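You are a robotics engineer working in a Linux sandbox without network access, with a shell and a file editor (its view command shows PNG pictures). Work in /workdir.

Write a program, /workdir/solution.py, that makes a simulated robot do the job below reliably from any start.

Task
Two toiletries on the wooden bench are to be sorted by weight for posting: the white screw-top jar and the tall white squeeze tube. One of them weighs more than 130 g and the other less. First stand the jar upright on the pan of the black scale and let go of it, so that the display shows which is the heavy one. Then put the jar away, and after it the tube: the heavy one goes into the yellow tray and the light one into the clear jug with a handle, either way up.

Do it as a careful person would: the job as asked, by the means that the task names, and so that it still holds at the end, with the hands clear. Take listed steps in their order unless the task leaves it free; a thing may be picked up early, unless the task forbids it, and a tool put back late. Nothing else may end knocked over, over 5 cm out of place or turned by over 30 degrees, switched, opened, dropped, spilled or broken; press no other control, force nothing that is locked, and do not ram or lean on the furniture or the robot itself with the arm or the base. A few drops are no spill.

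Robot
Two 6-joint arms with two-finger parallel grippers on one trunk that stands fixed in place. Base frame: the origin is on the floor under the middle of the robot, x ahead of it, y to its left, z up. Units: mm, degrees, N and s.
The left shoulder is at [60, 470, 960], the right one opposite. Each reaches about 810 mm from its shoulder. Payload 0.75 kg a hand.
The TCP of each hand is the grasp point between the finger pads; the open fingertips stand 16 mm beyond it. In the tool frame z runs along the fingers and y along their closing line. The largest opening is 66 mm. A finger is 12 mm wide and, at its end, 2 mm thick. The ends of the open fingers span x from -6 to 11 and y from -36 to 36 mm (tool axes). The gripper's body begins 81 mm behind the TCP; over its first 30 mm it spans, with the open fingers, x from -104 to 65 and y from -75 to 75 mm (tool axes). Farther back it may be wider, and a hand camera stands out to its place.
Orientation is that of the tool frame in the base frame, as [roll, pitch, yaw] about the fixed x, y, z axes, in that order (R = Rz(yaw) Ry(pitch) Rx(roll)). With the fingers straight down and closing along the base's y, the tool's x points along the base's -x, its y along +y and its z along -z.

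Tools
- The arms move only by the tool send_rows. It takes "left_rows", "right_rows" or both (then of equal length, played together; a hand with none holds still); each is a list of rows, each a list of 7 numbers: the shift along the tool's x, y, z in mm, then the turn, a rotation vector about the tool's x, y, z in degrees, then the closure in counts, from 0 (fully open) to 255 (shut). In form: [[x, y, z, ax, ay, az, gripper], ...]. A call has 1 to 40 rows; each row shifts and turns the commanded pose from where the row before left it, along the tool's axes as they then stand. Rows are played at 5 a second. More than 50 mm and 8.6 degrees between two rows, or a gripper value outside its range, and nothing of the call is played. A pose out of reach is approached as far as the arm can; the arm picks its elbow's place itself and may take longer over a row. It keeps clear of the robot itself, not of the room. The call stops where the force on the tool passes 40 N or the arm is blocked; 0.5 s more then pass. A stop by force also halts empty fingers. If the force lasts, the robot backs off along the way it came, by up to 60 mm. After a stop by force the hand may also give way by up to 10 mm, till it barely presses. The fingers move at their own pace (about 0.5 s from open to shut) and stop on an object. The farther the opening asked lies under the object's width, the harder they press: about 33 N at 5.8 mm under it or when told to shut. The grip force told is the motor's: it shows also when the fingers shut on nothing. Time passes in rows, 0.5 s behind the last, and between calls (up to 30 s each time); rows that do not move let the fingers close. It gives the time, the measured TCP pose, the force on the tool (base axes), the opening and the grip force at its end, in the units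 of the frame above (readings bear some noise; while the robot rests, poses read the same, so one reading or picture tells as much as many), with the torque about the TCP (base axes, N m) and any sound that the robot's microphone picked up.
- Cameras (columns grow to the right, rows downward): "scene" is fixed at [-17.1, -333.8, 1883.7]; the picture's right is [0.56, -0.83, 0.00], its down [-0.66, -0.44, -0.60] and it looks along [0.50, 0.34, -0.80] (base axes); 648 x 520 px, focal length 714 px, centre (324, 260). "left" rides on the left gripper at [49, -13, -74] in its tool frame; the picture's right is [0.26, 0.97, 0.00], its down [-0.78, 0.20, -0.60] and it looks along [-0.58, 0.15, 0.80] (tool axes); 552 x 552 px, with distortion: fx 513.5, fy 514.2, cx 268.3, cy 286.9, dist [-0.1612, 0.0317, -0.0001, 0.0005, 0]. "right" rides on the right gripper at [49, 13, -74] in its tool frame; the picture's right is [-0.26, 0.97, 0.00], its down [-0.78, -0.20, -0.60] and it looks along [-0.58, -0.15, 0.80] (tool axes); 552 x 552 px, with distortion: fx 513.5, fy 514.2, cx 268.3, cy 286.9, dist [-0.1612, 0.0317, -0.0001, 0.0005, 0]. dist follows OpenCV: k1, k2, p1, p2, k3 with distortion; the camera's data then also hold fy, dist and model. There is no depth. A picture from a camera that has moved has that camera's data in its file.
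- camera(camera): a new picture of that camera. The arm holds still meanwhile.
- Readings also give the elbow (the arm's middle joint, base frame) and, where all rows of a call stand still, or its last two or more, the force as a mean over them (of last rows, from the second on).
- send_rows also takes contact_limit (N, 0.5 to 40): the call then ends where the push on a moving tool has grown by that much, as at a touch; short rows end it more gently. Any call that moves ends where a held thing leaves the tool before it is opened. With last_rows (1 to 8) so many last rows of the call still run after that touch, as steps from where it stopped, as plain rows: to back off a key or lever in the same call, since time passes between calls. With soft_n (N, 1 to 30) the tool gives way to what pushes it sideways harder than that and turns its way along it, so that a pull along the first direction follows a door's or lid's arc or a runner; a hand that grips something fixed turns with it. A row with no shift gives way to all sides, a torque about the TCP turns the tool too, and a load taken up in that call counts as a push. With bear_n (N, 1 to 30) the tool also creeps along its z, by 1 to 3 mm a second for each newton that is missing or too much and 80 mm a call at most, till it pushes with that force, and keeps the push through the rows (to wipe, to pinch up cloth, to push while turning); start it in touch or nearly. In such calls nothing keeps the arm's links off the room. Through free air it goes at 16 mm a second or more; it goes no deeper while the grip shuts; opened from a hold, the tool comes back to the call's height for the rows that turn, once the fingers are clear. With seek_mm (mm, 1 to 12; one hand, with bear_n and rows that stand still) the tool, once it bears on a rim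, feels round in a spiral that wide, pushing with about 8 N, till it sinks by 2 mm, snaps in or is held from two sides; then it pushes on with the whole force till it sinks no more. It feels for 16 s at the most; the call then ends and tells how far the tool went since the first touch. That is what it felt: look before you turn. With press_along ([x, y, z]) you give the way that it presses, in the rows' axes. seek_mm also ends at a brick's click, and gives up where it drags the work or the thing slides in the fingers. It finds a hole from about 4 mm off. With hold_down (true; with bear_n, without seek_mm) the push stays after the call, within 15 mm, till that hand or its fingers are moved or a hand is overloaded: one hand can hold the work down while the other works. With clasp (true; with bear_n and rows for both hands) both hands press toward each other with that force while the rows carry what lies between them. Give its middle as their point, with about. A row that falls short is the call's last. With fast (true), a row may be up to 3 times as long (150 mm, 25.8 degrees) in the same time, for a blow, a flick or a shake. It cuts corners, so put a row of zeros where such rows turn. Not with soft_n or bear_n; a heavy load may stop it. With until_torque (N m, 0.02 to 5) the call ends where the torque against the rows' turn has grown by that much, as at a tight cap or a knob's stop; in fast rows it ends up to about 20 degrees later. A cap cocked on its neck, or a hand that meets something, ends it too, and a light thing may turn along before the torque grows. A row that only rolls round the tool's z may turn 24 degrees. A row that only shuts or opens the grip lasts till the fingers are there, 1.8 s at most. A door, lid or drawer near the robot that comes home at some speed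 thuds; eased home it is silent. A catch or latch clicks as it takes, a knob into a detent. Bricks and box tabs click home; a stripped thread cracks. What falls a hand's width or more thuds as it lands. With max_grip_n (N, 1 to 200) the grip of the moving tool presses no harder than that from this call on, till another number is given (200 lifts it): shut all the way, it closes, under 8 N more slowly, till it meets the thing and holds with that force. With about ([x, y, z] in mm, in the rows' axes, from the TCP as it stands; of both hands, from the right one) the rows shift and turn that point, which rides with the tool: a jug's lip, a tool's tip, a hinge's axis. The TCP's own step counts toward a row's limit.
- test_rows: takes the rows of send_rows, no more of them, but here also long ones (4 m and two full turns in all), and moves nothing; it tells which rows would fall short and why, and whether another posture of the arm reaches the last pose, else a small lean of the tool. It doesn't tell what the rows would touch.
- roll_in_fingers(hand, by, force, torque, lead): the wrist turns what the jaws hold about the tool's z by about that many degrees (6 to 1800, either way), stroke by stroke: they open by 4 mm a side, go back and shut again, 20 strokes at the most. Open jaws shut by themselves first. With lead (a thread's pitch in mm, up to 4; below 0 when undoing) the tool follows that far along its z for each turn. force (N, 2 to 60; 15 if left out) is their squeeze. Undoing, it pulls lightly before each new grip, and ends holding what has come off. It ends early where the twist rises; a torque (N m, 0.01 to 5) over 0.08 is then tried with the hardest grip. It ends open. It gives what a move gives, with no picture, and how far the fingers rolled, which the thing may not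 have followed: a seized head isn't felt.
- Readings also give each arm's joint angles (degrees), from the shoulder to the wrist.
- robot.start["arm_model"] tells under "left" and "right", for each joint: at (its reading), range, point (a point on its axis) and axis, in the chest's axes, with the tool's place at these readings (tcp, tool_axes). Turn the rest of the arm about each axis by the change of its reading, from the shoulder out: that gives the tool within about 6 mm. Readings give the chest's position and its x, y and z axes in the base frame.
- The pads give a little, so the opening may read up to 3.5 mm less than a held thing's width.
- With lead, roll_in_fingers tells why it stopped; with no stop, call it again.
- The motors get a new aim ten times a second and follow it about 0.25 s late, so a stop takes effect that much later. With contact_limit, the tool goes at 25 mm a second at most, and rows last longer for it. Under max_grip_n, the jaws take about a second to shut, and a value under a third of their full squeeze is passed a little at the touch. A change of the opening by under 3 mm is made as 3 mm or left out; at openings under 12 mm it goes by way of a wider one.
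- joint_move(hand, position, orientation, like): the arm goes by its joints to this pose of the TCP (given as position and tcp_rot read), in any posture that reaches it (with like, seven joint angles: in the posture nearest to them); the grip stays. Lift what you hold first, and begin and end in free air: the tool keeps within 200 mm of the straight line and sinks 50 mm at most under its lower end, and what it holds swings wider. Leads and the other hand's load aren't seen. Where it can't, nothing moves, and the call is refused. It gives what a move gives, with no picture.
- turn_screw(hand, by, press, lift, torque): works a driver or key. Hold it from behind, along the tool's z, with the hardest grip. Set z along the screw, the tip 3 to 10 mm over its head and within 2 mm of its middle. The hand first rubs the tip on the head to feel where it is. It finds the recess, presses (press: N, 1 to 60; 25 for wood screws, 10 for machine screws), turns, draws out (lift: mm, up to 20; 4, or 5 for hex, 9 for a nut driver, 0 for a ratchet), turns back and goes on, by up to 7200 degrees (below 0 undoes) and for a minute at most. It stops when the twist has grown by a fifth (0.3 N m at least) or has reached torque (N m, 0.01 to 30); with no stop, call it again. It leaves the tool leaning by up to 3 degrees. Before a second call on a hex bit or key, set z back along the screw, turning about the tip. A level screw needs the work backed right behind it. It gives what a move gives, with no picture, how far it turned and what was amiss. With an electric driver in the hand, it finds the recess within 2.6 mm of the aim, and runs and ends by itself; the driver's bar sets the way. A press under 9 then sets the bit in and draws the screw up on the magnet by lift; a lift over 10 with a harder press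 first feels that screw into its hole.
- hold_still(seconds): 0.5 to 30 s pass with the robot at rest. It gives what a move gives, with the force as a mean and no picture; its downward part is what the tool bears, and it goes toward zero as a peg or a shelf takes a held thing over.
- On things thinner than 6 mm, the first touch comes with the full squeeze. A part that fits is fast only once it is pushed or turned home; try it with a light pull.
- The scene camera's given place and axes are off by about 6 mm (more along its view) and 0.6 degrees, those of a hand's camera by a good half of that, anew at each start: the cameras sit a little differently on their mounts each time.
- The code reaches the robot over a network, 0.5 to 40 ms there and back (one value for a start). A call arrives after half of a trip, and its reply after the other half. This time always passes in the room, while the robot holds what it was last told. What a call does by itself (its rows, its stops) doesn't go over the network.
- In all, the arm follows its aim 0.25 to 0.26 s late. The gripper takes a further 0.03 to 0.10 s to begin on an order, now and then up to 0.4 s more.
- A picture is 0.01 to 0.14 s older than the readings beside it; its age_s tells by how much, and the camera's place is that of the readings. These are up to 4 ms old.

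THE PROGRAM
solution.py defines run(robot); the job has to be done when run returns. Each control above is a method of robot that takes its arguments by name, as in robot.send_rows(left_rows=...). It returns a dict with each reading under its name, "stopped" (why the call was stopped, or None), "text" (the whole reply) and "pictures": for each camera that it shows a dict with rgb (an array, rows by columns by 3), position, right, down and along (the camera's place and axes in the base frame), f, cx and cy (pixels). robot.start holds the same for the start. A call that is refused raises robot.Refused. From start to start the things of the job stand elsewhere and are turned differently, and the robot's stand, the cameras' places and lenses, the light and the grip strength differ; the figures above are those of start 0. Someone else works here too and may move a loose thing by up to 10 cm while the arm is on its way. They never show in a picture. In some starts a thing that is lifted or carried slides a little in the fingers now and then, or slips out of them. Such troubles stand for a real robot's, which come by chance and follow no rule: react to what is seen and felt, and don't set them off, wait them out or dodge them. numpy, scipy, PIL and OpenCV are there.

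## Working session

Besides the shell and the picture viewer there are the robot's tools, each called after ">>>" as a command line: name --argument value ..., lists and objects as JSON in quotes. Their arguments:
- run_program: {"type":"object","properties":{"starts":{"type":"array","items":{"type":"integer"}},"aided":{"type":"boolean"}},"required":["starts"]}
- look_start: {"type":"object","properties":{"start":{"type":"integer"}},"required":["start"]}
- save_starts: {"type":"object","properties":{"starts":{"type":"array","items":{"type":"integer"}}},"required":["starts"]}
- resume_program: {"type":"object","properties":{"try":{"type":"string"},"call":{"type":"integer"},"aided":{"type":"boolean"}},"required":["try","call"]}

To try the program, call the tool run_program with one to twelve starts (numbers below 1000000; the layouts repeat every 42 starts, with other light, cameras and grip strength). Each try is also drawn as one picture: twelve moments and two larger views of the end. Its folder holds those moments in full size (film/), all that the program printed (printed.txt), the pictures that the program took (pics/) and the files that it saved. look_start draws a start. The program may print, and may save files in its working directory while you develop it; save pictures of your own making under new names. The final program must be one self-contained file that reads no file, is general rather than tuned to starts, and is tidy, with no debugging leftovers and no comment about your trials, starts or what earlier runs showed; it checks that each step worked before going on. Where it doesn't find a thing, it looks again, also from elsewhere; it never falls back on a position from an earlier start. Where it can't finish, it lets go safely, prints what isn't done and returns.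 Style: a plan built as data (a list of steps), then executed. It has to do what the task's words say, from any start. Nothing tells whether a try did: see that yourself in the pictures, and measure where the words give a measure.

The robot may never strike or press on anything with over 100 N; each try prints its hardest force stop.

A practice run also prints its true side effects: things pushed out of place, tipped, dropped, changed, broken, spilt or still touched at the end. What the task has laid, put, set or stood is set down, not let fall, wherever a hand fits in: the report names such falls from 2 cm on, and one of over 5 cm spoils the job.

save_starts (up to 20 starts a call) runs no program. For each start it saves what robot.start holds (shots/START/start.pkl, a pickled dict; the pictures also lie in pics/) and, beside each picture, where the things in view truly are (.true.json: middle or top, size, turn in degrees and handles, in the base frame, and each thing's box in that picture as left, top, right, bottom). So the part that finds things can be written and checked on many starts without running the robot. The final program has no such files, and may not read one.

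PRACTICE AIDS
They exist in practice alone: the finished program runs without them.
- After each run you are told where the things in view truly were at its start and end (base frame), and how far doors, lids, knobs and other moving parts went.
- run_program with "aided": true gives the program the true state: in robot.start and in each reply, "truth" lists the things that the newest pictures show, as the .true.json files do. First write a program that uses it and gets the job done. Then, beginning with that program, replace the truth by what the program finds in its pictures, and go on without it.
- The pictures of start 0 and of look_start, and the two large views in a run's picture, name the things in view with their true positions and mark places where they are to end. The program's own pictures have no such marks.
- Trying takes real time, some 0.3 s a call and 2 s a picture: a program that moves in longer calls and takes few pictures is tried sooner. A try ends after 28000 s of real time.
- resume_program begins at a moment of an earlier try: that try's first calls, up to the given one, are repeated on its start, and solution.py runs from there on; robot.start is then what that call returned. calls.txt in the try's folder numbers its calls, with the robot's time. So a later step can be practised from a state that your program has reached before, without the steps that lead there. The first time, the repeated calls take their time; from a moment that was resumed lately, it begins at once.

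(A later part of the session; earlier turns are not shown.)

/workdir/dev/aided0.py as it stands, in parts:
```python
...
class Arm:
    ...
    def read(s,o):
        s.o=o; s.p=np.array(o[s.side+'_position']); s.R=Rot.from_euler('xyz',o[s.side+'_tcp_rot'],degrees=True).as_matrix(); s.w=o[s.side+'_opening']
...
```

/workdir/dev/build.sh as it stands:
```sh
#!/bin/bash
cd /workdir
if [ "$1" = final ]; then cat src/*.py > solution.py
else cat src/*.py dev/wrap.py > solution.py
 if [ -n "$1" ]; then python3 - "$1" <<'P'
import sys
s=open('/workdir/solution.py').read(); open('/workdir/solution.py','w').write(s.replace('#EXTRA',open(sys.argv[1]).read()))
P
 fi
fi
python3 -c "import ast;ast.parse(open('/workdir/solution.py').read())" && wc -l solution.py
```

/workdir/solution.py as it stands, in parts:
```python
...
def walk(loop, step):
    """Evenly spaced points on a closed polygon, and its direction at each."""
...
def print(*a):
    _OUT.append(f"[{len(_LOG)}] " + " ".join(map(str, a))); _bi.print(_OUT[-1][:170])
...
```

```bash
cd /workdir && cat src/40_bench.py src/50_arm.py
```

```text
# ---------------------------------------------------------------- finding things

FOUND = 0.47


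def is_upright(frame):
    return frame[2, 2] > 0.97


def is_lying(frame):
    return abs(frame[2, 2]) < 0.3


def rosette(*radii):
    """The middle and eight spots on a circle of each radius."""
    return np.vstack([np.zeros((1, 3))] + [ring(0, radius)[::4] for radius in radii])


@dataclass
class Sighting:
    frame: np.ndarray
    support: float
    visible: float
    likeness: float

    @property
    def score(self):
        return self.support * self.visible ** 0.25 * min(1.0, 0.3 + self.likeness)


def best_of(sightings):
    return max(sightings, key=lambda s: s.score, default=Sighting(None, 0, 0, 0))


class Bench:
    """Where the things of the job were last seen; a thing in a hand is left out."""

    def __init__(self):
        self.frames = {}
        self.first_frames = {}

    def middle(self, name):
        return apply(self.frames[name], KINDS[name].shape.middle)

    def over(self, holder, spots):
        """Which of these spots (x, y) lie over the floor of the scale, the tray or the jug."""
        frame = self.frames[holder]
        local = (spots - frame[:2, 3]) @ frame[:2, :2]
        return (np.abs(local) < np.array(KINDS[holder].floor_size) / 2).all(-1)

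    def holds(self, holder, name):
        """Whether the thing stands on the scale's pan, or is in the tray or the jug."""
        if holder == "scale":
            on_pan = apply(inverse(self.frames[holder]), self.frames[name][:3, 3])[:2] - (PAN_X, 0)
            return is_upright(self.frames[name]) and np.abs(on_pan).max() < 52
        return bool(self.over(holder, self.middle(name)[:2]))

    def lies_against(self, holder, name):
        points = apply(inverse(self.frames[holder]) @ self.frames[name], KINDS[name].shape.skin)
        is_near = KINDS[holder].shape.gaps(points).min() < 10
        return is_near and is_lying(self.frames[name]) and not self.holds(holder, name)

    def ground(self, name, spots):
        """Height of what the thing would rest on at these spots."""
        heights = np.full(spots.shape[:-1], BENCH_Z)
        if KINDS[name].lying is not None:
            for holder in self.frames:
                heights[self.over(holder, spots)] = BENCH_Z + KINDS[holder].floor
        return heights

    def settle(self, name, frame):
        """Note a thing that was let go in this pose as resting on what is below."""
        if is_upright(frame):
            frame = pose(frame[:3, 3], rotation_vector(frame) * (0, 0, 1))
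        lowest = apply(frame, KINDS[name].shape.skin)[:, 2].min()
        self.frames[name] = raised(frame, self.ground(name, frame[None, :2, 3])[0] - lowest)

    def laid(self, name, frame):
        """A fallen thing's pose, tipped and lowered till it rests on what is below."""
        kind, heading = KINDS[name], np.degrees(np.arctan2(frame[1, 2], frame[0, 2]))
        level = pose(apply(frame, kind.shape.middle), (0, 0, heading))
        centred = pose(turn=kind.lying[:3, :3]) @ pose(-kind.shape.middle)
        poses = np.array([level @ pose(turn=(0, tip, 0)) @ centred for tip in range(-14, 15)])
        points = apply(poses, kind.shape.skin[::5])
        lifts = (self.ground(name, points[..., :2]) - points[..., 2]).max(1)
        return raised(poses[lifts.argmin()], lifts.min())

    def gaps(self, points, without=None):
        """Distance of each point from the nearest thing."""
        gaps = np.full(points.shape[:-1], 70.0)
        for name, frame in self.frames.items():
            if name != without:
                gaps = np.minimum(gaps, KINDS[name].shape.gaps(apply(inverse(frame), points)))
        return gaps

    def unhidden(self, view, name, frame):
        """The view's free pixels, less those where other things stand in front of this one."""
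        free = view.free.copy()
        eye, middle = view.camera[:2, 3], apply(frame, KINDS[name].shape.middle)[:2]
        for other, other_frame in self.frames.items():
            if other == name or KINDS[other].height < 50 or self.over(other, middle):
                continue
            nearer = np.linalg.norm(self.middle(other)[:2] - eye) < np.linalg.norm(middle - eye)
            if nearer or KINDS[name].height < 50:
                view.cover(free, KINDS[other].shape, other_frame, 1)
        return free

    def likeness(self, view, name):
        """How much each pixel looks like the thing; what has not changed elsewhere does not."""
        colour = view.colours[KINDS[name].colour]
        if view.changed is None or name not in self.first_frames:
            return colour
        unchanged = 1 - view.changed
        view.cover(unchanged, KINDS[name].shape, self.first_frames[name], 2)
        return colour * (1 - unchanged)

    def judge(self, view, name, frame):
        kind, free = KINDS[name], self.unhidden(view, name, frame)
        seen = inverse(view.camera) @ frame
        support, visible = view.support(kind.shape, seen, free)
        inner = view.project(apply(seen, 0.75 * kind.shape.skin[::17] + 0.25 * kind.shape.middle))
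        inner = inner[sample(free, inner) > 0]
        likeness = sample(self.likeness(view, name), inner).mean() if len(inner) else 0
        return Sighting(frame, support, visible, float(likeness))

    def shows(self, view, name):
        """Whether the picture bears out the thing's noted pose."""
        return self.judge(view, name, self.frames[name]).support > 0.3

    def belies(self, scene, name):
        """Whether the scene camera has a good view of the thing's place, and nothing new is there."""
        sighting = self.judge(scene, name, self.frames[name])
        return name in self.first_frames and sighting.visible > 0.6 and sighting.likeness < 0.2

    def refine(self, view, name, frame):
        """Move a guessed pose until the outline lies on the picture's edges."""
        shape, to_camera = KINDS[name].shape, inverse(view.camera)
        middle = apply(frame, shape.middle)
        zoom = max(1, round(view.focal / np.linalg.norm(middle - view.camera[:3, 3])))
        lean = 0.01 if frame[2, 2] > 0.9999 else 3

        def moved(x):
            return nudged(turned_about(frame, middle, x[2:]), (x[0], x[1], 0))

        term = Term(view, shape, lambda x: to_camera @ moved(x), self.unhidden(view, name, frame))
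        change = fit([term], (10, 10, lean, lean, 15), (5 * zoom, 4 * zoom, 3 * zoom, 2, 2))
        return self.judge(view, name, moved(change * (1, 1, lean > 1, lean > 1, 1)))

    def end_for_end(self, view, name, frame):
        """The best sighting of a lying thing near this pose, with its ends either way round."""
        middle = apply(frame, KINDS[name].shape.middle)
        along = frame[:3, 2] * (1, 1, 0)
        guesses = [nudged(turned_about(frame, middle, (0, 0, yaw)), shift * along)
                   for shift, yaw in product((0, -10, 10, -20, 20), (0, 180))]
        return best_of(self.refine(view, name, self.laid(name, guess)) for guess in guesses)

    def best_turned(self, view, name, frame):
        """The pose turned about the vertical to where it fits the picture best."""
        kind, free, to_camera = KINDS[name], self.unhidden(view, name, frame), inverse(view.camera)
        turned = [nudged(frame, turn=(0, 0, yaw)) for yaw in range(0, 360, 10)]
        scores = [view.support(kind.shape, to_camera @ f, free)[0] + kind.front * f[0, 0] for f in turned]
        return turned[np.argmax(scores)]

    def sweep(self, view, name, area, rests):
        """The likeliest poses of a thing anywhere in the area, in any of these resting poses."""
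        kind, to_camera = KINDS[name], inverse(view.camera)
        spots = grid(*area, kind.search_step)
        spots = np.c_[spots, self.ground(name, spots)]
        middles = apply(to_camera, spots + (0, 0, apply(rests[0], kind.shape.middle)[2]))
        colour = self.likeness(view, name) * view.free
        keep = sample(cv2.blur(colour, (15, 15)), view.project(middles)) > 0.2
        if not keep.any():
            return []
        spots = spots[keep]
        step_px = kind.search_step * view.focal / np.median(middles[keep, 2])
        edges = view.soft_edges(np.clip(0.6 * step_px, 1.2, 8))
        scores = np.zeros((len(spots), len(rests)))
        tiles = np.unique(spots[:, :2] // 120, axis=0, return_inverse=True)[1].ravel()
        for tile, (k, rest) in product(range(tiles.max() + 1), enumerate(rests)):
            members = spots[tiles == tile]
            seen = to_camera @ pose(members.mean(0)) @ rest
            points, _, normals = view.outline(kind.shape, seen, 2 * kind.search_step)
            if len(points):
                shifts = ((members - members.mean(0)) @ to_camera[:3, :3].T)[:, None]
                inner = 0.6 * points[::4] + 0.4 * kind.shape.middle
                likeness = sample(colour, view.project(apply(seen, inner) + shifts)).mean(1)
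                rim = sample(edges, view.project(apply(seen, points) + shifts))
                support = (rim * doubled(normals)).sum(2).mean(1)
                scores[tiles == tile, k] = support * np.minimum(1, 0.3 + likeness)
        return [pose(spots[i]) @ rests[scores[i].argmax()]
                for i in peaks(spots, scores.max(1), 16, 8)]

    def leaning_in_jug(self, view, name):
        """The likeliest poses of the tube leaning in the jug, either way up."""
        kind, guesses = KINDS[name], []
        floor = self.frames["jug"][:3, 3] + (0, 0, KINDS["jug"].floor)
        for foot, top, yaw, end in product(rosette(20), rosette(30), kind.yaws,
                                           (np.eye(4), kind.upended)):
            lean = np.degrees(np.cross((0, 0, 1), top - foot) / 125) + (0.9, 0, 0)
            guesses.append(pose(floor + foot, lean) @ pose(turn=(0, 0, yaw)) @ end)
        to_camera = inverse(view.camera)
        guesses.sort(key=lambda f: -view.support(kind.shape, to_camera @ f, view.free)[0])
        return guesses[:6]

    def collides(self, name, frame):
        points = apply(frame, KINDS[name].shape.skin[::7])
        points = points[points[:, 2] > points[:, 2].min() + 10]
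        return np.mean(self.gaps(points, without=name) < 3) > 0.06

    def search(self, view, name):
        """The best sighting anywhere on the bench: standing, or else fallen over."""
        kind = KINDS[name]

        def refined(guesses):
            sightings = sorted((self.refine(view, name, guess) for guess in guesses),
                               key=lambda s: -s.score)
            return [s for s in sightings[:5] if not self.collides(name, s.frame)]

        standing = [pose(turn=(0, 0, yaw)) for yaw in kind.yaws]
        best = best_of(self.refine(view, name, self.best_turned(view, name, s.frame))
                       for s in refined(self.sweep(view, name, BENCH_AREA, standing))[:3])
        if best.score < 0.7 and kind.lying is not None and name in self.first_frames:
            lying = [pose(turn=(0, 0, yaw)) @ kind.lying for yaw in range(0, 360, 12)]
            best = best_of([best, *(self.end_for_end(view, name, s.frame)
                                    for s in refined(self.sweep(view, name, BENCH_AREA, lying))[:2])])
            if kind.upended is not None and "jug" in self.frames:
                best = best_of([best, *refined(self.leaning_in_jug(view, name))])
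        nearby = [] if best.frame is None else [nudged(best.frame, shift) for shift in rosette(6)]
        return best_of([best, *refined(nearby)])

    def calibrate(self, view):
        """Set the camera's pose right along with the things' places, from their known sizes."""
        names = list(self.frames)

        def camera(x):
            return nudged(view.camera, x[:3], x[3:6])

        def placed(name, x):
            ahead, aside, yaw = x[6:].reshape(-1, 3)[names.index(name)]
            return nudged(self.frames[name], (ahead, aside, 0), (0, 0, yaw))

        def term(name):
            return Term(view, KINDS[name].shape, lambda x: inverse(camera(x)) @ placed(name, x),
                        self.unhidden(view, name, self.frames[name]))

        spreads = np.r_[6, 6, 6, 0.6, 0.6, 0.6, np.tile((25, 25, 10), len(names))]
        x = fit([term(name) for name in names], spreads, (4, 3, 3, 2, 2, 2))
        view.camera, self.frames = camera(x), {name: placed(name, x) for name in names}

    def update(self, view, name):
        """Look for a thing; tell whether it is "still", "moved", "hidden" or "lost"."""
        old = self.frames.get(name)
        as_was = stay = best = best_of([])
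        if old is not None:
            as_was = self.judge(view, name, old)
            if as_was.visible < 0.25:
                return "hidden"
            stay = self.refine(view, name, old)
            if stay.support < 0.55 and KINDS[name].upended is not None and self.holds("jug", name):
                stay = best_of([stay, *(self.refine(view, name, f) for f in self.leaning_in_jug(view, name))])
            best = stay
        if stay.support < 0.55 or stay.likeness < 0.4:
            found = self.search(view, name)
            if found.score > max(FOUND, stay.score + 0.1):
                best = found
        if best.support + 0.2 * best.likeness < 0.47 or best.likeness < 0.3:
            return "lost"
        if old is not None:
            shift = np.linalg.norm(apply(best.frame, KINDS[name].shape.middle) - self.middle(name))
            # The less there is to be seen, the more clearly a small move has to show.
            if shift < 5 or (shift < 20 and best.support - as_was.support < 0.8 - 0.7 * as_was.visible):
                return "still"
        self.frames[name] = best.frame
        return "moved"


# ---------------------------------------------------------------- the arms

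UPPER_ARM, FOREARM, WRIST = 305.9, 300.0, 199.8
# Waist, shoulder, elbow, forearm roll, wrist bend, hand roll. The elbow stays bent,
# since near full stretch the joints' friction reads as a large force on the tool.
JOINT_RANGES = np.array([(-120, -60, 29, -135, 9, -165), (120, 78, 135, 135, 121, 165)])
EASY_STRETCH, FULL_STRETCH = 560, 582
PARK_JOINTS = np.array([65, -8, 80, 0, 108, 0])
# Offsets: of each joint from its reading, then of the scene camera's frame from the base's.
OFFSET_VARIANCE = np.diag(np.array([1.3, 0.8, 0.8, 2.8, 2.3, 1.8, 12, 12, 1.5]) ** 2)
LOOK_SPREADS = np.array([3, 3, 2, 0.5, 0.5, 0.5])


def facing(heading, tilt):
    """Tool axes with the fingers tilted from straight down toward a heading."""
    return rotation((0, 0, heading)) @ rotation((0, 180 - tilt, 0))


def joint_lag(joints, forward, loaded):
    """How far each joint rests from its command, after turning forward or back."""
    shoulder, forearm, hand = np.radians(np.cumsum(joints[[1, 2, 4]]))
    elbow_lever = FOREARM * np.sin(forearm) + WRIST * np.sin(hand)
    levers = np.array([0, UPPER_ARM * np.sin(shoulder) + elbow_lever, elbow_lever, 0, 0, 0]) / 500
    lag = np.where(forward, (-0.22, -0.15, -0.5, -0.4, -0.2, -0.4), (0.22, 0, 0.65, 0.4, 0.5, 0.4))
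    lag[1] += 0 if forward[1] else 2.3 * levers[1]
    return lag + 0.25 * levers * loaded


class Arm:
    """One arm. `hand` is where the tool truly is: its reading, set right by the camera.

    The pictures teach it the offsets; `slack` is what these leave over at the last look.
    """

    def __init__(self, robot, side):
        self.robot, self.side = robot, side
        self.shoulder = SHOULDERS[side]
        self.park_joints = PARK_JOINTS * (np.sign(self.shoulder[1]), 1, 1, 1, 1, 1)
        self.offsets, self.variance, self.slack = np.zeros(9), OFFSET_VARIANCE, np.eye(4)
        self.closure, self.cargo, self.in_hand, self.pad_give = 0, None, None, 0
        self.forward = np.ones(6, bool)
        self.learned_lag = np.zeros((2, 6))
        self.take_readings(robot.start)
        self.command = self.reading
        view = View(robot.start["pictures"][side])
        self.given_mount = inverse(self.reading) @ view.camera
        self.mount = self.fit_mount(view)

    def take_readings(self, reply):
        turn = Rotation.from_euler("xyz", reply[f"{self.side}_tcp_rot"], degrees=True)
        self.reading = pose(reply[f"{self.side}_position"], turn.as_matrix())
        self.opening = reply[f"{self.side}_opening"]

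    def fit_mount(self, view):
        """The camera's place on the hand, from where the fingers show in its picture."""
        def mount(x):
            return self.given_mount @ pose(x[:3], x[3:])
        term = Term(view, fingers(self.opening, False), lambda x: inverse(mount(x)), view.free)
        return mount(fit([term], (3, 3, 3, 0.35, 0.35, 0.35), (40, 30, 20, 12, 8, 5, 3)))

    def solve(self, tools):
        """Joint angles at which the motors read a pose, or each pose of a stack."""
        x, y, z = np.moveaxis(tools[..., :3, 3] - WRIST * tools[..., :3, 2] - self.shoulder, -1, 0)
        cosine = (x * x + y * y + z * z - UPPER_ARM ** 2 - FOREARM ** 2) / (2 * UPPER_ARM * FOREARM)
        waist, elbow = np.arctan2(y, x), np.arccos(np.clip(cosine, -1, 1))
        shoulder = np.arctan2(np.hypot(x, y), z) - np.arctan2(
            FOREARM * np.sin(elbow), UPPER_ARM + FOREARM * np.cos(elbow))
        forearm = Rotation.from_euler("ZY", np.stack([waist, shoulder + elbow], -1)).as_matrix()
        wrist = np.swapaxes(forearm, -1, -2) @ tools[..., :3, :3]
        return np.degrees(np.stack([
            waist, shoulder, elbow, np.arctan2(wrist[..., 1, 2], wrist[..., 0, 2]),
            np.arccos(np.clip(wrist[..., 2, 2], -1, 1)),
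            np.arctan2(wrist[..., 2, 1], -wrist[..., 2, 0])], -1))

    def links(self, joints):
        """The elbow, the wrist and the tool's pose as the motors would read them."""
        upper = rotation((0, 0, joints[0])) @ rotation((0, joints[1], 0))
        lower = upper @ rotation((0, joints[2], 0))
        tool = lower @ Rotation.from_euler("ZYZ", joints[3:], degrees=True).as_matrix()
        elbow = self.shoulder + UPPER_ARM * upper[:, 2]
        wrist = elbow + FOREARM * lower[:, 2]
        return elbow, wrist, pose(wrist + WRIST * tool[:, 2], tool)

    @property
    def joints(self):
        return self.solve(self.reading)

    def modelled(self, joints, offsets):
        return pose(offsets[6:]) @ self.links(joints + offsets[:6])[2]

    def hand_at(self, joints):
        return self.modelled(joints, self.offsets) @ self.slack

    @property
    def hand(self):
        return self.hand_at(self.joints)

    def joints_for(self, hands):
        """Joint readings at which the hand is at a pose, or at each pose of a stack."""
        tools = pose(-self.offsets[6:]) @ np.asarray(hands) @ inverse(self.slack)
        return self.solve(tools) - self.offsets[:6]

    def slopes(self):
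        """How the hand's pose changes with each offset."""
        here = self.modelled(self.joints, self.offsets)
        return np.column_stack([difference(here, self.modelled(self.joints, self.offsets + step)) / 0.1
                                for step in 0.1 * np.eye(len(self.offsets))])

    def doubt(self):
        """By how much the hand may be shifted and turned from where it is thought to be."""
        slopes = self.slopes()
        return np.sqrt(np.diag(slopes @ self.variance @ slopes.T) + LOOK_SPREADS ** 2)

    def learn(self, hand):
        """Update the offsets from the pose that a picture shows, as a Kalman filter does."""
        slopes = self.slopes()
        gain = self.variance @ slopes.T @ np.linalg.inv(
            slopes @ self.variance @ slopes.T + np.diag(LOOK_SPREADS ** 2))
        self.offsets = self.offsets + gain @ difference(self.modelled(self.joints, self.offsets), hand)
        self.variance = self.variance - gain @ slopes @ self.variance + 0.003 * OFFSET_VARIANCE
        self.slack = inverse(self.modelled(self.joints, self.offsets)) @ hand

    def forearms(self, hands):
        """Points along the forearm for each pose of a stack."""
        waist, shoulder = np.radians(self.joints_for(hands)[:, :2]).T
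        upward = np.c_[np.sin(shoulder) * np.cos(waist), np.sin(shoulder) * np.sin(waist),
                       np.cos(shoulder)]
        elbows = self.shoulder + self.offsets[6:] + UPPER_ARM * upward
        return np.linspace(elbows, hands[:, :3, 3] - WRIST * hands[:, :3, 2], 12, axis=1)

    def strain(self, hands):
        """A cost for each pose that grows toward the joints' limits and is infinite beyond."""
        joints = self.joints_for(hands)
        cost = ((np.maximum(50 - joints[..., 2], 0) / 6) ** 2
                + (np.maximum(22 - joints[..., 4], 0) / 10) ** 2
                + (joints[..., 3] / 90) ** 2 + (joints[..., 5] / 90) ** 2)
        is_within = ((joints > JOINT_RANGES[0]) & (joints < JOINT_RANGES[1])).all(-1)
        return np.where(is_within, cost, np.inf)

    def heading_to(self, point):
        return np.degrees(np.arctan2(point[1] - self.shoulder[1], point[0] - self.shoulder[0]))

    def lifted(self, hand, height):
        """The pose raised, and drawn in as far as needed to stay in easy reach."""
        wrist = self.links(self.joints_for(hand))[1] - self.shoulder
        stretch, radius = np.clip(np.linalg.norm(wrist), EASY_STRETCH, FULL_STRETCH), np.hypot(*wrist[:2])
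        allowed = np.sqrt(max(stretch ** 2 - (wrist[2] + height) ** 2, 0))
        return nudged(hand, (*(wrist[:2] * min(allowed / radius - 1, 0)), height))

    def within_limits(self, hand):
        """The pose, changed as far as the joints' limits demand."""
        return self.hand_at(np.clip(self.joints_for(hand), JOINT_RANGES[0] + 1, JOINT_RANGES[1] - 1))

    def swing(self, start, end, step):
        """Poses from one to the other, with each joint turning one way only."""
        first, last = self.joints_for(start), self.joints_for(end)
        count = int(max(distance(start, end), 4 * np.abs(last - first).max()) / step) + 1
        return [self.hand_at(joints) for joints in np.linspace(first, last, count + 1)[1:]]

    def rows_to(self, goal):
        """The rows that take the commanded pose to the goal; they must be sent next."""
        rows = []
        for command in between(self.command, goal, 45, 8):
            step = inverse(self.command) @ command
            rows.append([*step[:3, 3].tolist(), *rotation_vector(step).tolist(), self.closure])
            self.command = command
        return rows

    def send(self, rows):
        for first in range(0, len(rows), 40):
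            reply = self.robot.send_rows(**{f"{self.side}_rows": rows[first:first + 40]})
            self.take_readings(reply)
            if reply["stopped"]:
                self.command = self.reading
                raise Setback(f"the {self.side} arm {reply['stopped']}")

    def follow(self, hands, learn=True):
        """Move through the poses, commanding each joint ahead by its lag."""
        rows = []
        start = turning_points = self.joints
        for joints in self.joints_for(hands):
            advance = np.where(self.forward, 1, -1) * (joints - turning_points)
            self.forward = self.forward ^ (advance < -0.3)
            turning_points = np.where((advance > 0) | (advance < -0.3), joints, turning_points)
            lag = joint_lag(joints, self.forward, self.cargo is not None)
            lag += self.learned_lag[self.forward.astype(int), range(6)]
            rows += self.rows_to(self.links(joints - lag)[2])
        self.send(rows)
        if learn:
            error = (self.joints - joints) * (np.abs(turning_points - start) > 0.1)
            self.learned_lag[self.forward.astype(int), range(6)] += 0.9 * error
            self.learned_lag = np.clip(self.learned_lag, -1.5, 1.5)

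    def go_straight(self, goal, step, tolerance=None):
        """Move along a line; with a tolerance, make up for what is still missing."""
        self.follow(between(self.hand, goal, step, 3))
        for _ in range(3):
            if tolerance is None or miss(self.hand, goal) < tolerance:
                break
            self.follow([goal])

    def sink_onto(self, goal):
        """Go down in small steps until what the hand holds is borne, near the goal's height.

        The hand then stays behind its command. Friction does the same for a few steps,
        so it takes a longer stall to count where the hand is still too high.
        """
        commands, above = [self.command] * 2, self.hand[2, 3] - goal[2, 3]
        for height in np.arange(above - 4, -32, -4):
            self.follow([raised(goal, height)], learn=False)
            before, above = above, self.hand[2, 3] - goal[2, 3]
            if before - above < 1.5 and above - height > (8 if above < 4 else 24):
                self.send(self.rows_to(commands[-2]))
                return
            commands.append(self.command)
        raise Setback(f"nothing bears the {self.cargo}")

    def set_opening(self, opening):
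        self.closure = round(255 * (1 - opening / FULL_OPENING))
        self.send([[0] * 6 + [self.closure]] * 2)

    def hide_in(self, scene, free, margin, with_cargo=True):
        """Blank the arm out of the scene picture's free pixels."""
        elbow, wrist, _ = self.links(self.joints + self.offsets[:6])
        links = Shape([rod(self.shoulder, elbow, 60), rod(elbow, wrist, ARM_RADIUS)])
        scene.cover(free, links, pose(self.offsets[6:]), margin)
        scene.cover(free, PALM, self.hand, margin)
        scene.cover(free, fingers(round(self.opening)), self.hand, margin)
        if self.cargo and with_cargo:
            scene.cover(free, KINDS[self.cargo].shape, self.hand @ self.in_hand, margin)
```

```bash
cd /workdir && cat src/60_plan.py
```

```text
# ---------------------------------------------------------------- choosing poses and routes

APPROACH = 95
ROUTE_ROOM = 24
SPINS = np.array([pose(turn=(0, 0, spin)) for spin in range(0, 360, 10)])
ANY_SIDE = tuple(range(0, 360, 15))
FLAT_SIDES = (0, 180, 10, -10, 170, 190, 20, -20, 160, 200)


@dataclass(eq=False)
class Hold:
    """A way to hold a thing: how high on it the fingertips reach, and from which sides.

    Both count from `end`, the frame in which the thing is to rest when it is set down.
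    """
    tips: float
    sides: tuple
    cost: float
    width: float
    shallow: float = 0
    end: np.ndarray = field(default_factory=pose)
    tilts: range = range(15, 90, 5)


def lying_hold(name, along, tips, cost, width, roll=0):
    """A hold across a fallen thing, so far from its middle and rolled about it, that leaves it lying."""
    end = pose(turn=(0, 0, roll)) @ inverse(KINDS[name].lying) @ pose((along, 0, 0))
    return Hold(tips, FLAT_SIDES, cost, width, end=end, tilts=range(-20, 70, 8))


HOLDS = {
    "jar": (Hold(52, ANY_SIDE, 0, 50), Hold(61, ANY_SIDE, 0.7, 50), Hold(86, ANY_SIDE, 2, 45),
            Hold(93, ANY_SIDE, 4, 45), Hold(52, ANY_SIDE, 3, 50, shallow=8)),
    "tube": (Hold(100, FLAT_SIDES, 0, 17), Hold(126, FLAT_SIDES, 0.3, 12),
             Hold(136, FLAT_SIDES, 1, 10), Hold(146, FLAT_SIDES, 2.5, 8),
             Hold(35, ANY_SIDE, 5, 30, shallow=8), Hold(85, ANY_SIDE, 5, 34, shallow=11),
             Hold(108, ANY_SIDE, 6, 36, shallow=12),
             Hold(128, ANY_SIDE, 5, 30, shallow=8, end=KINDS["tube"].upended),
             Hold(144, ANY_SIDE, 5, 30, shallow=8, end=KINDS["tube"].upended)),
}
LYING_HOLDS = {
    "jar": [*(lying_hold("jar", along, 14, abs(along) / 10, 50) for along in (0, -20, -38, 42)),
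            *(lying_hold("jar", along, 21, 10, 50, roll)
              for along, roll in product((0, -25), (0, -25, 25, -42, 42)))],
    "tube": [lying_hold("tube", along, 6, abs(along + 20) / 15, 33) for along in (-20, -50, 10)],
}


@dataclass
class Landing:
    """Where a thing can be set down: spots, costs by spot and spin, and the upright way down."""
    spots: np.ndarray
    costs: np.ndarray
    run_in: float
    holds: dict = field(default_factory=lambda: HOLDS)


@dataclass
class Grasp:
    arm: Arm
    hold: Hold
    hand: np.ndarray
    on_thing: np.ndarray
    cost: float


class Space:
    """The free room among the things on the bench."""

    def __init__(self, bench, without=None):
        self.bench, self.without = bench, without

    def gap(self, points):
        return np.minimum(self.bench.gaps(points, self.without), points[..., 2] - BENCH_Z).min(-1)

    def room(self, arm, hands, opening, cargo=None):
        """For each pose, the least spare distance around the arm, the fingers and the cargo."""
        hands = np.reshape(hands, (-1, 4, 4))
        gaps = [self.gap(arm.forearms(hands)) - ARM_RADIUS + 10,
                self.gap(apply(hands, PALM.skin)) - 6,
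                self.gap(apply(hands, fingers(round(opening)).skin))]
        if cargo is not None:
            gaps.append(self.gap(apply(hands, cargo)))
        return np.min(gaps, axis=0)

    def cheapest(self, arm, hands, costs, opening, backs, bound):
        """Index and total of the pose whose cost and lack of room add up to the least.

        The room is taken between the fingers, and with the hand drawn back by each of `backs`.
        """
        pinched = BETWEEN_FINGERS * (1, opening / FULL_OPENING, 1)
        best, order = None, np.argsort(costs)
        for first in range(0, len(order), 12):
            batch = order[first:first + 12]
            batch = batch[costs[batch] < bound]
            if not len(batch):
                break
            behind = [self.room(arm, hands[batch] @ pose((0, 0, -back)), opening) for back in backs]
            room = np.min([self.room(arm, hands[batch], opening, pinched), *behind], axis=0)
            totals = costs[batch] + 10 * np.maximum(1 - room / ROUTE_ROOM, 0) ** 2
            totals[room < 2] = np.inf
            if totals.min() < bound:
                best, bound = batch[totals.argmin()], totals.min()
        return best, np.inf if best is None else bound

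    def route(self, arm, goal, step, cargo=None):
        """The lowest way to the goal that keeps clear of things: up, across and down."""
        start = arm.hand
        ends = list(zip((start, goal), self.room(arm, (start, goal), arm.opening, cargo)))
        heights = start[2, 3], goal[2, 3]
        levels = [max(heights) + rise for rise in (0, 20, 45, 75, 110, 150, 200)]
        best, least_lack = None, np.inf
        for level in [None] + levels:
            corners = [start, goal]
            if level:
                corners[1:1] = [arm.within_limits(arm.lifted(end, level - end[2, 3]))
                                for end in corners if level > end[2, 3] + 1]
            if not np.isfinite(arm.strain(corners[1:])).all():
                continue
            legs = list(zip(corners, corners[1:]))
            checks = [hand for leg in legs for hand in arm.swing(*leg, 12)]
            rooms = self.room(arm, checks, arm.opening, cargo)
            wanted = [min(ROUTE_ROOM, *(room - 2 + 0.3 * distance(hand, end) for end, room in ends))
                      for hand in checks]
            lack = max(np.max(wanted - rooms), 0)
            if lack < least_lack and rooms.min() > min(6, ends[0][1] - 2, ends[1][1] - 2):
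                best = [hand for leg in legs for hand in (*arm.swing(*leg, step), leg[1])]
                least_lack = lack
            if least_lack == 0:
                break
        if best is None:
            raise Setback(f"the {arm.side} arm finds no free way")
        return best


def reaches(spots):
    """Level distance of each spot from each shoulder."""
    return np.array([np.linalg.norm((spots - at)[..., :2], axis=-1) for at in SHOULDERS.values()])


def landing(bench, holder):
    """The spots on the scale's pan, in the tray or in the jug."""
    kind = KINDS[holder]
    if holder == "scale":
        offsets = np.array(list(product(range(-36, 37, 12), range(-36, 37, 12), (0,))))
        leeway = (26, 26, 1)
    elif holder == "tray":
        offsets = np.array(list(product(range(-40, 41, 20), (-12, 0, 12), (0,))))
        leeway = (30, 15, 1)
    else:
        # The fingers may not fit into the jug's mouth all the way down.
        offsets = np.outer((0, 5, 9, 13, 17, 22), (0, 0, 1))
        leeway = (1, 1, 4)
    centre = (PAN_X if holder == "scale" else 0, 0, kind.floor)
    spots = apply(bench.frames[holder], offsets + centre)
    costs = ((offsets / leeway) ** 2).sum(1)
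    if holder == "scale":
        # Either hand may have to fetch the thing from there.
        costs += ((np.maximum(reaches(spots) - 710, 0) / 25) ** 2).sum(0)
    return Landing(spots, costs[:, None] - costs.min(), kind.height - kind.floor + 22)


def stopover(bench, name, arm):
    """Bare spots among the things on which to stand one, handy for that arm."""
    places = np.array([frame[:2, 3] for frame in bench.first_frames.values()])
    spots = grid(places.min(0) + (0, -60), places.max(0) + (0, 60), 25)
    spots = np.c_[spots, np.full(len(spots), BENCH_Z)]
    covered = np.any([bench.over(other, spots[:, :2]) for other in bench.frames], axis=0)
    is_fallen = name in bench.frames and is_lying(bench.frames[name])
    gaps = np.min([bench.gaps(spots + (0, 0, z), name if is_fallen else None) for z in (20, 60, 100)], axis=0)
    costs = ((np.linalg.norm(spots - arm.shoulder, axis=1) - 500) / 90) ** 2 + ((70 - gaps) / 10) ** 2
    for other in HOLDS.keys() & bench.frames.keys() - {name}:
        apart = np.linalg.norm((spots - bench.middle(other))[:, :2], axis=1)
        costs += (np.maximum(190 - apart, 0) / 20) ** 2
    is_bare = ~covered & (gaps > 45)
    return Landing(spots[is_bare], costs[is_bare, None], 25)


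def layover(bench, name, arm):
    """Bare spots and spins in which to lay a fallen thing so that this arm can stand it up."""
    bare, space = stopover(bench, name, arm), Space(bench, without=name)
    rests = np.array([pose(spot) @ SPINS for spot in bare.spots]).reshape(-1, 4, 4)
    outline = apply(raised(KINDS[name].lying, 25), KINDS[name].shape.skin[::40])
    costs = np.full(len(rests), np.inf)
    for tilt in (-20, -45):
        grasp = pose((0, 0, 40), facing(0, tilt))
        strain = np.max([arm.strain(rests @ pose(turn=(0, 0, error)) @ grasp) for error in (-12, 12)], axis=0)
        easy = np.flatnonzero(strain < np.minimum(costs, 12))
        easy = easy[space.room(arm, rests[easy] @ grasp, FULL_OPENING, apply(inverse(grasp), outline)) > 15]
        costs[easy] = strain[easy]
    return Landing(bare.spots, bare.costs + costs.reshape(-1, len(SPINS)), 25, LYING_HOLDS)


def choose_placing(space, arm, in_hand, opening, goal, bound):
    """The hand's pose that sets a held thing down on one of the spots, and the cost of it."""
    costs = goal.costs + np.zeros(len(SPINS))
    spots, spins = np.nonzero(costs < bound)
    if not len(spots):
        return None, np.inf
    hands = SPINS[spins] @ inverse(in_hand)
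    hands[:, :3, 3] += goal.spots[spots]
    costs = costs[spots, spins] + (arm.strain(hands) + arm.strain(pose((0, 0, goal.run_in)) @ hands)) / 2
    index, cost = space.cheapest(arm, hands, costs, opening + 6, (45,), bound)
    return None if index is None else hands[index], cost


def grasps(arm, name, frame, holds):
    """For each hold and tilt, the costs and poses of taking the thing from each side."""
    for hold, tilt in ((hold, tilt) for hold in holds for tilt in hold.tilts):
        at = (0, 0, hold.tips + 16 * np.cos(np.radians(tilt)))
        on_thing = np.array([hold.end @ pose(at, facing(side, tilt)) for side in hold.sides])
        on_thing = on_thing @ pose((0, 0, -hold.shallow))
        # A hand that leans sideways keeps its lower finger close to the thing.
        on_thing[:, :3, 3] += 8 * (frame @ on_thing)[:, 2:3, 1] * on_thing[:, :3, 1]
        hands = frame @ on_thing
        costs = arm.strain(hands) + arm.strain(hands @ pose((0, 0, -APPROACH))) / 2
        costs += hold.cost + ((tilt - 40) / 30) ** 2 + (hands[:, 2, 1] / 0.15) ** 2
        if hold.sides is FLAT_SIDES:
            costs += (np.sin(np.radians(hold.sides)) / 0.3) ** 2
        if np.isfinite(costs).any() and KINDS[name].shape.gaps(apply(on_thing[0], PALM.skin)).min() > 14:
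            yield costs, hold, hands, on_thing


def choose_grasp(bench, arms, name, goal, bound):
    """The cheapest grasp from which the same hand can also set the thing down at the goal."""
    space = Space(bench, without=name)
    options = [(arm, *option) for arm in arms
               for option in grasps(arm, name, bench.frames[name], goal.holds[name])]
    best = None
    for arm, costs, hold, hands, on_thing in sorted(options, key=lambda option: option[1].min()):
        index, cost = space.cheapest(arm, hands, costs, FULL_OPENING, (APPROACH, APPROACH / 2), bound)
        if index is None:
            continue
        in_hand = inverse(on_thing[index]) @ hold.end
        placing, more = choose_placing(space, arm, in_hand, hold.width, goal, bound - cost)
        if placing is None:
            continue
        # It costs extra if the hand has to climb over something on the way.
        way = arm.swing(*(arm.lifted(end, goal.run_in + 20) for end in (hands[index], placing)), 25)
        cost += more + 8 * (space.room(arm, way, hold.width).min() < 8)
        if cost < bound:
            best, bound = Grasp(arm, hold, hands[index], on_thing[index], cost), cost
    return best


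def vantages(bench, arm, name, point, best_range):
    """Poses from which the hand's camera has a clear view of a point of a thing, the handiest first."""
    def is_clear(hand):
        sight = np.linspace((hand @ arm.mount)[:3, 3], point, 30)
        return Space(bench).room(arm, hand, FULL_OPENING)[0] > 34 and bench.gaps(sight, name).min() > 22

    options = []
    for farther, tilt, aside in product((0, 50, 110, 190), (-10, 0, 10, 20, 30), (0, -22, 22, -45, 45)):
        axes = pose(turn=facing(arm.heading_to(point) + aside, tilt))
        back = apply(axes @ arm.mount, (0, 0, best_range + farther))
        hand = nudged(axes, point - back)
        cost = arm.strain(hand) + farther / 40 + ((tilt - 8) / 14) ** 2 + (aside / 35) ** 2
        options.append((float(cost), hand))
    options.sort(key=lambda option: option[0])
    return (hand for cost, hand in options if np.isfinite(cost) and is_clear(hand))
```

```bash
cd /workdir && dev/build.sh final && awk 'length>110{print FILENAME": "FNR": "length}' solution.py; python3 - <<'E'
import ast,re,collections
s=open('/workdir/solution.py').read(); t=ast.parse(s)
defs=[]
for n in ast.walk(t):
    if isinstance(n,(ast.FunctionDef,ast.ClassDef)): defs.append(n.name)
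    if isinstance(n,(ast.Import,ast.ImportFrom)): defs+= [a.asname or a.name for a in n.names]
for n in t.body:
    if isinstance(n,ast.Assign):
        for x in ast.walk(n.targets[0]):
            if isinstance(x,ast.Name): defs.append(x.id)
for d in sorted(set(defs)):
    if len(re.findall(r'\b'+d+r'\b',s))<2: print('unused',d)
# unused locals / attributes
for f in ast.walk(t):
    if isinstance(f,ast.FunctionDef):
        st={n.id for n in ast.walk(f) if isinstance(n,ast.Name) and isinstance(n.ctx,ast.Store)}|{a.arg for a in f.args.args}
        ld={n.id for n in ast.walk(f) if isinstance(n,ast.Name) and isinstance(n.ctx,ast.Load)}
        u=st-ld-{'_','self'}
        if u: print(f.name,u)
sa={n.attr for n in ast.walk(t) if isinstance(n,ast.Attribute) and isinstance(n.ctx,ast.Store)}
la={n.attr for n in ast.walk(t) if isinstance(n,ast.Attribute) and isinstance(n.ctx,ast.Load)}
print('attrs never read',sa-la)
E
grep -n -i -E "truth|open\(|pickle|trial|earlier run|debug|start [0-9]|TODO" solution.py; grep -n "print(" solution.py; md5sum solution.py
```

```text
1899 solution.py
unused run
attrs never read set()
1818:            print(f"The scale shows {grams} g for the {name}.")
1857:                print(f"Setback at '{step.words}': {why}")
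1871:                print(f"Setback at letting go: {why}")
1897:            print("Not done:", "; ".join(left.words for left in PLAN[index:]))
1899:    print("Done:", ", ".join(f"the {name} is in the {holder}" for name, holder in job.destinations.items()))
d3e15f181b4b89e2cf00213c093f4f51  solution.py
```

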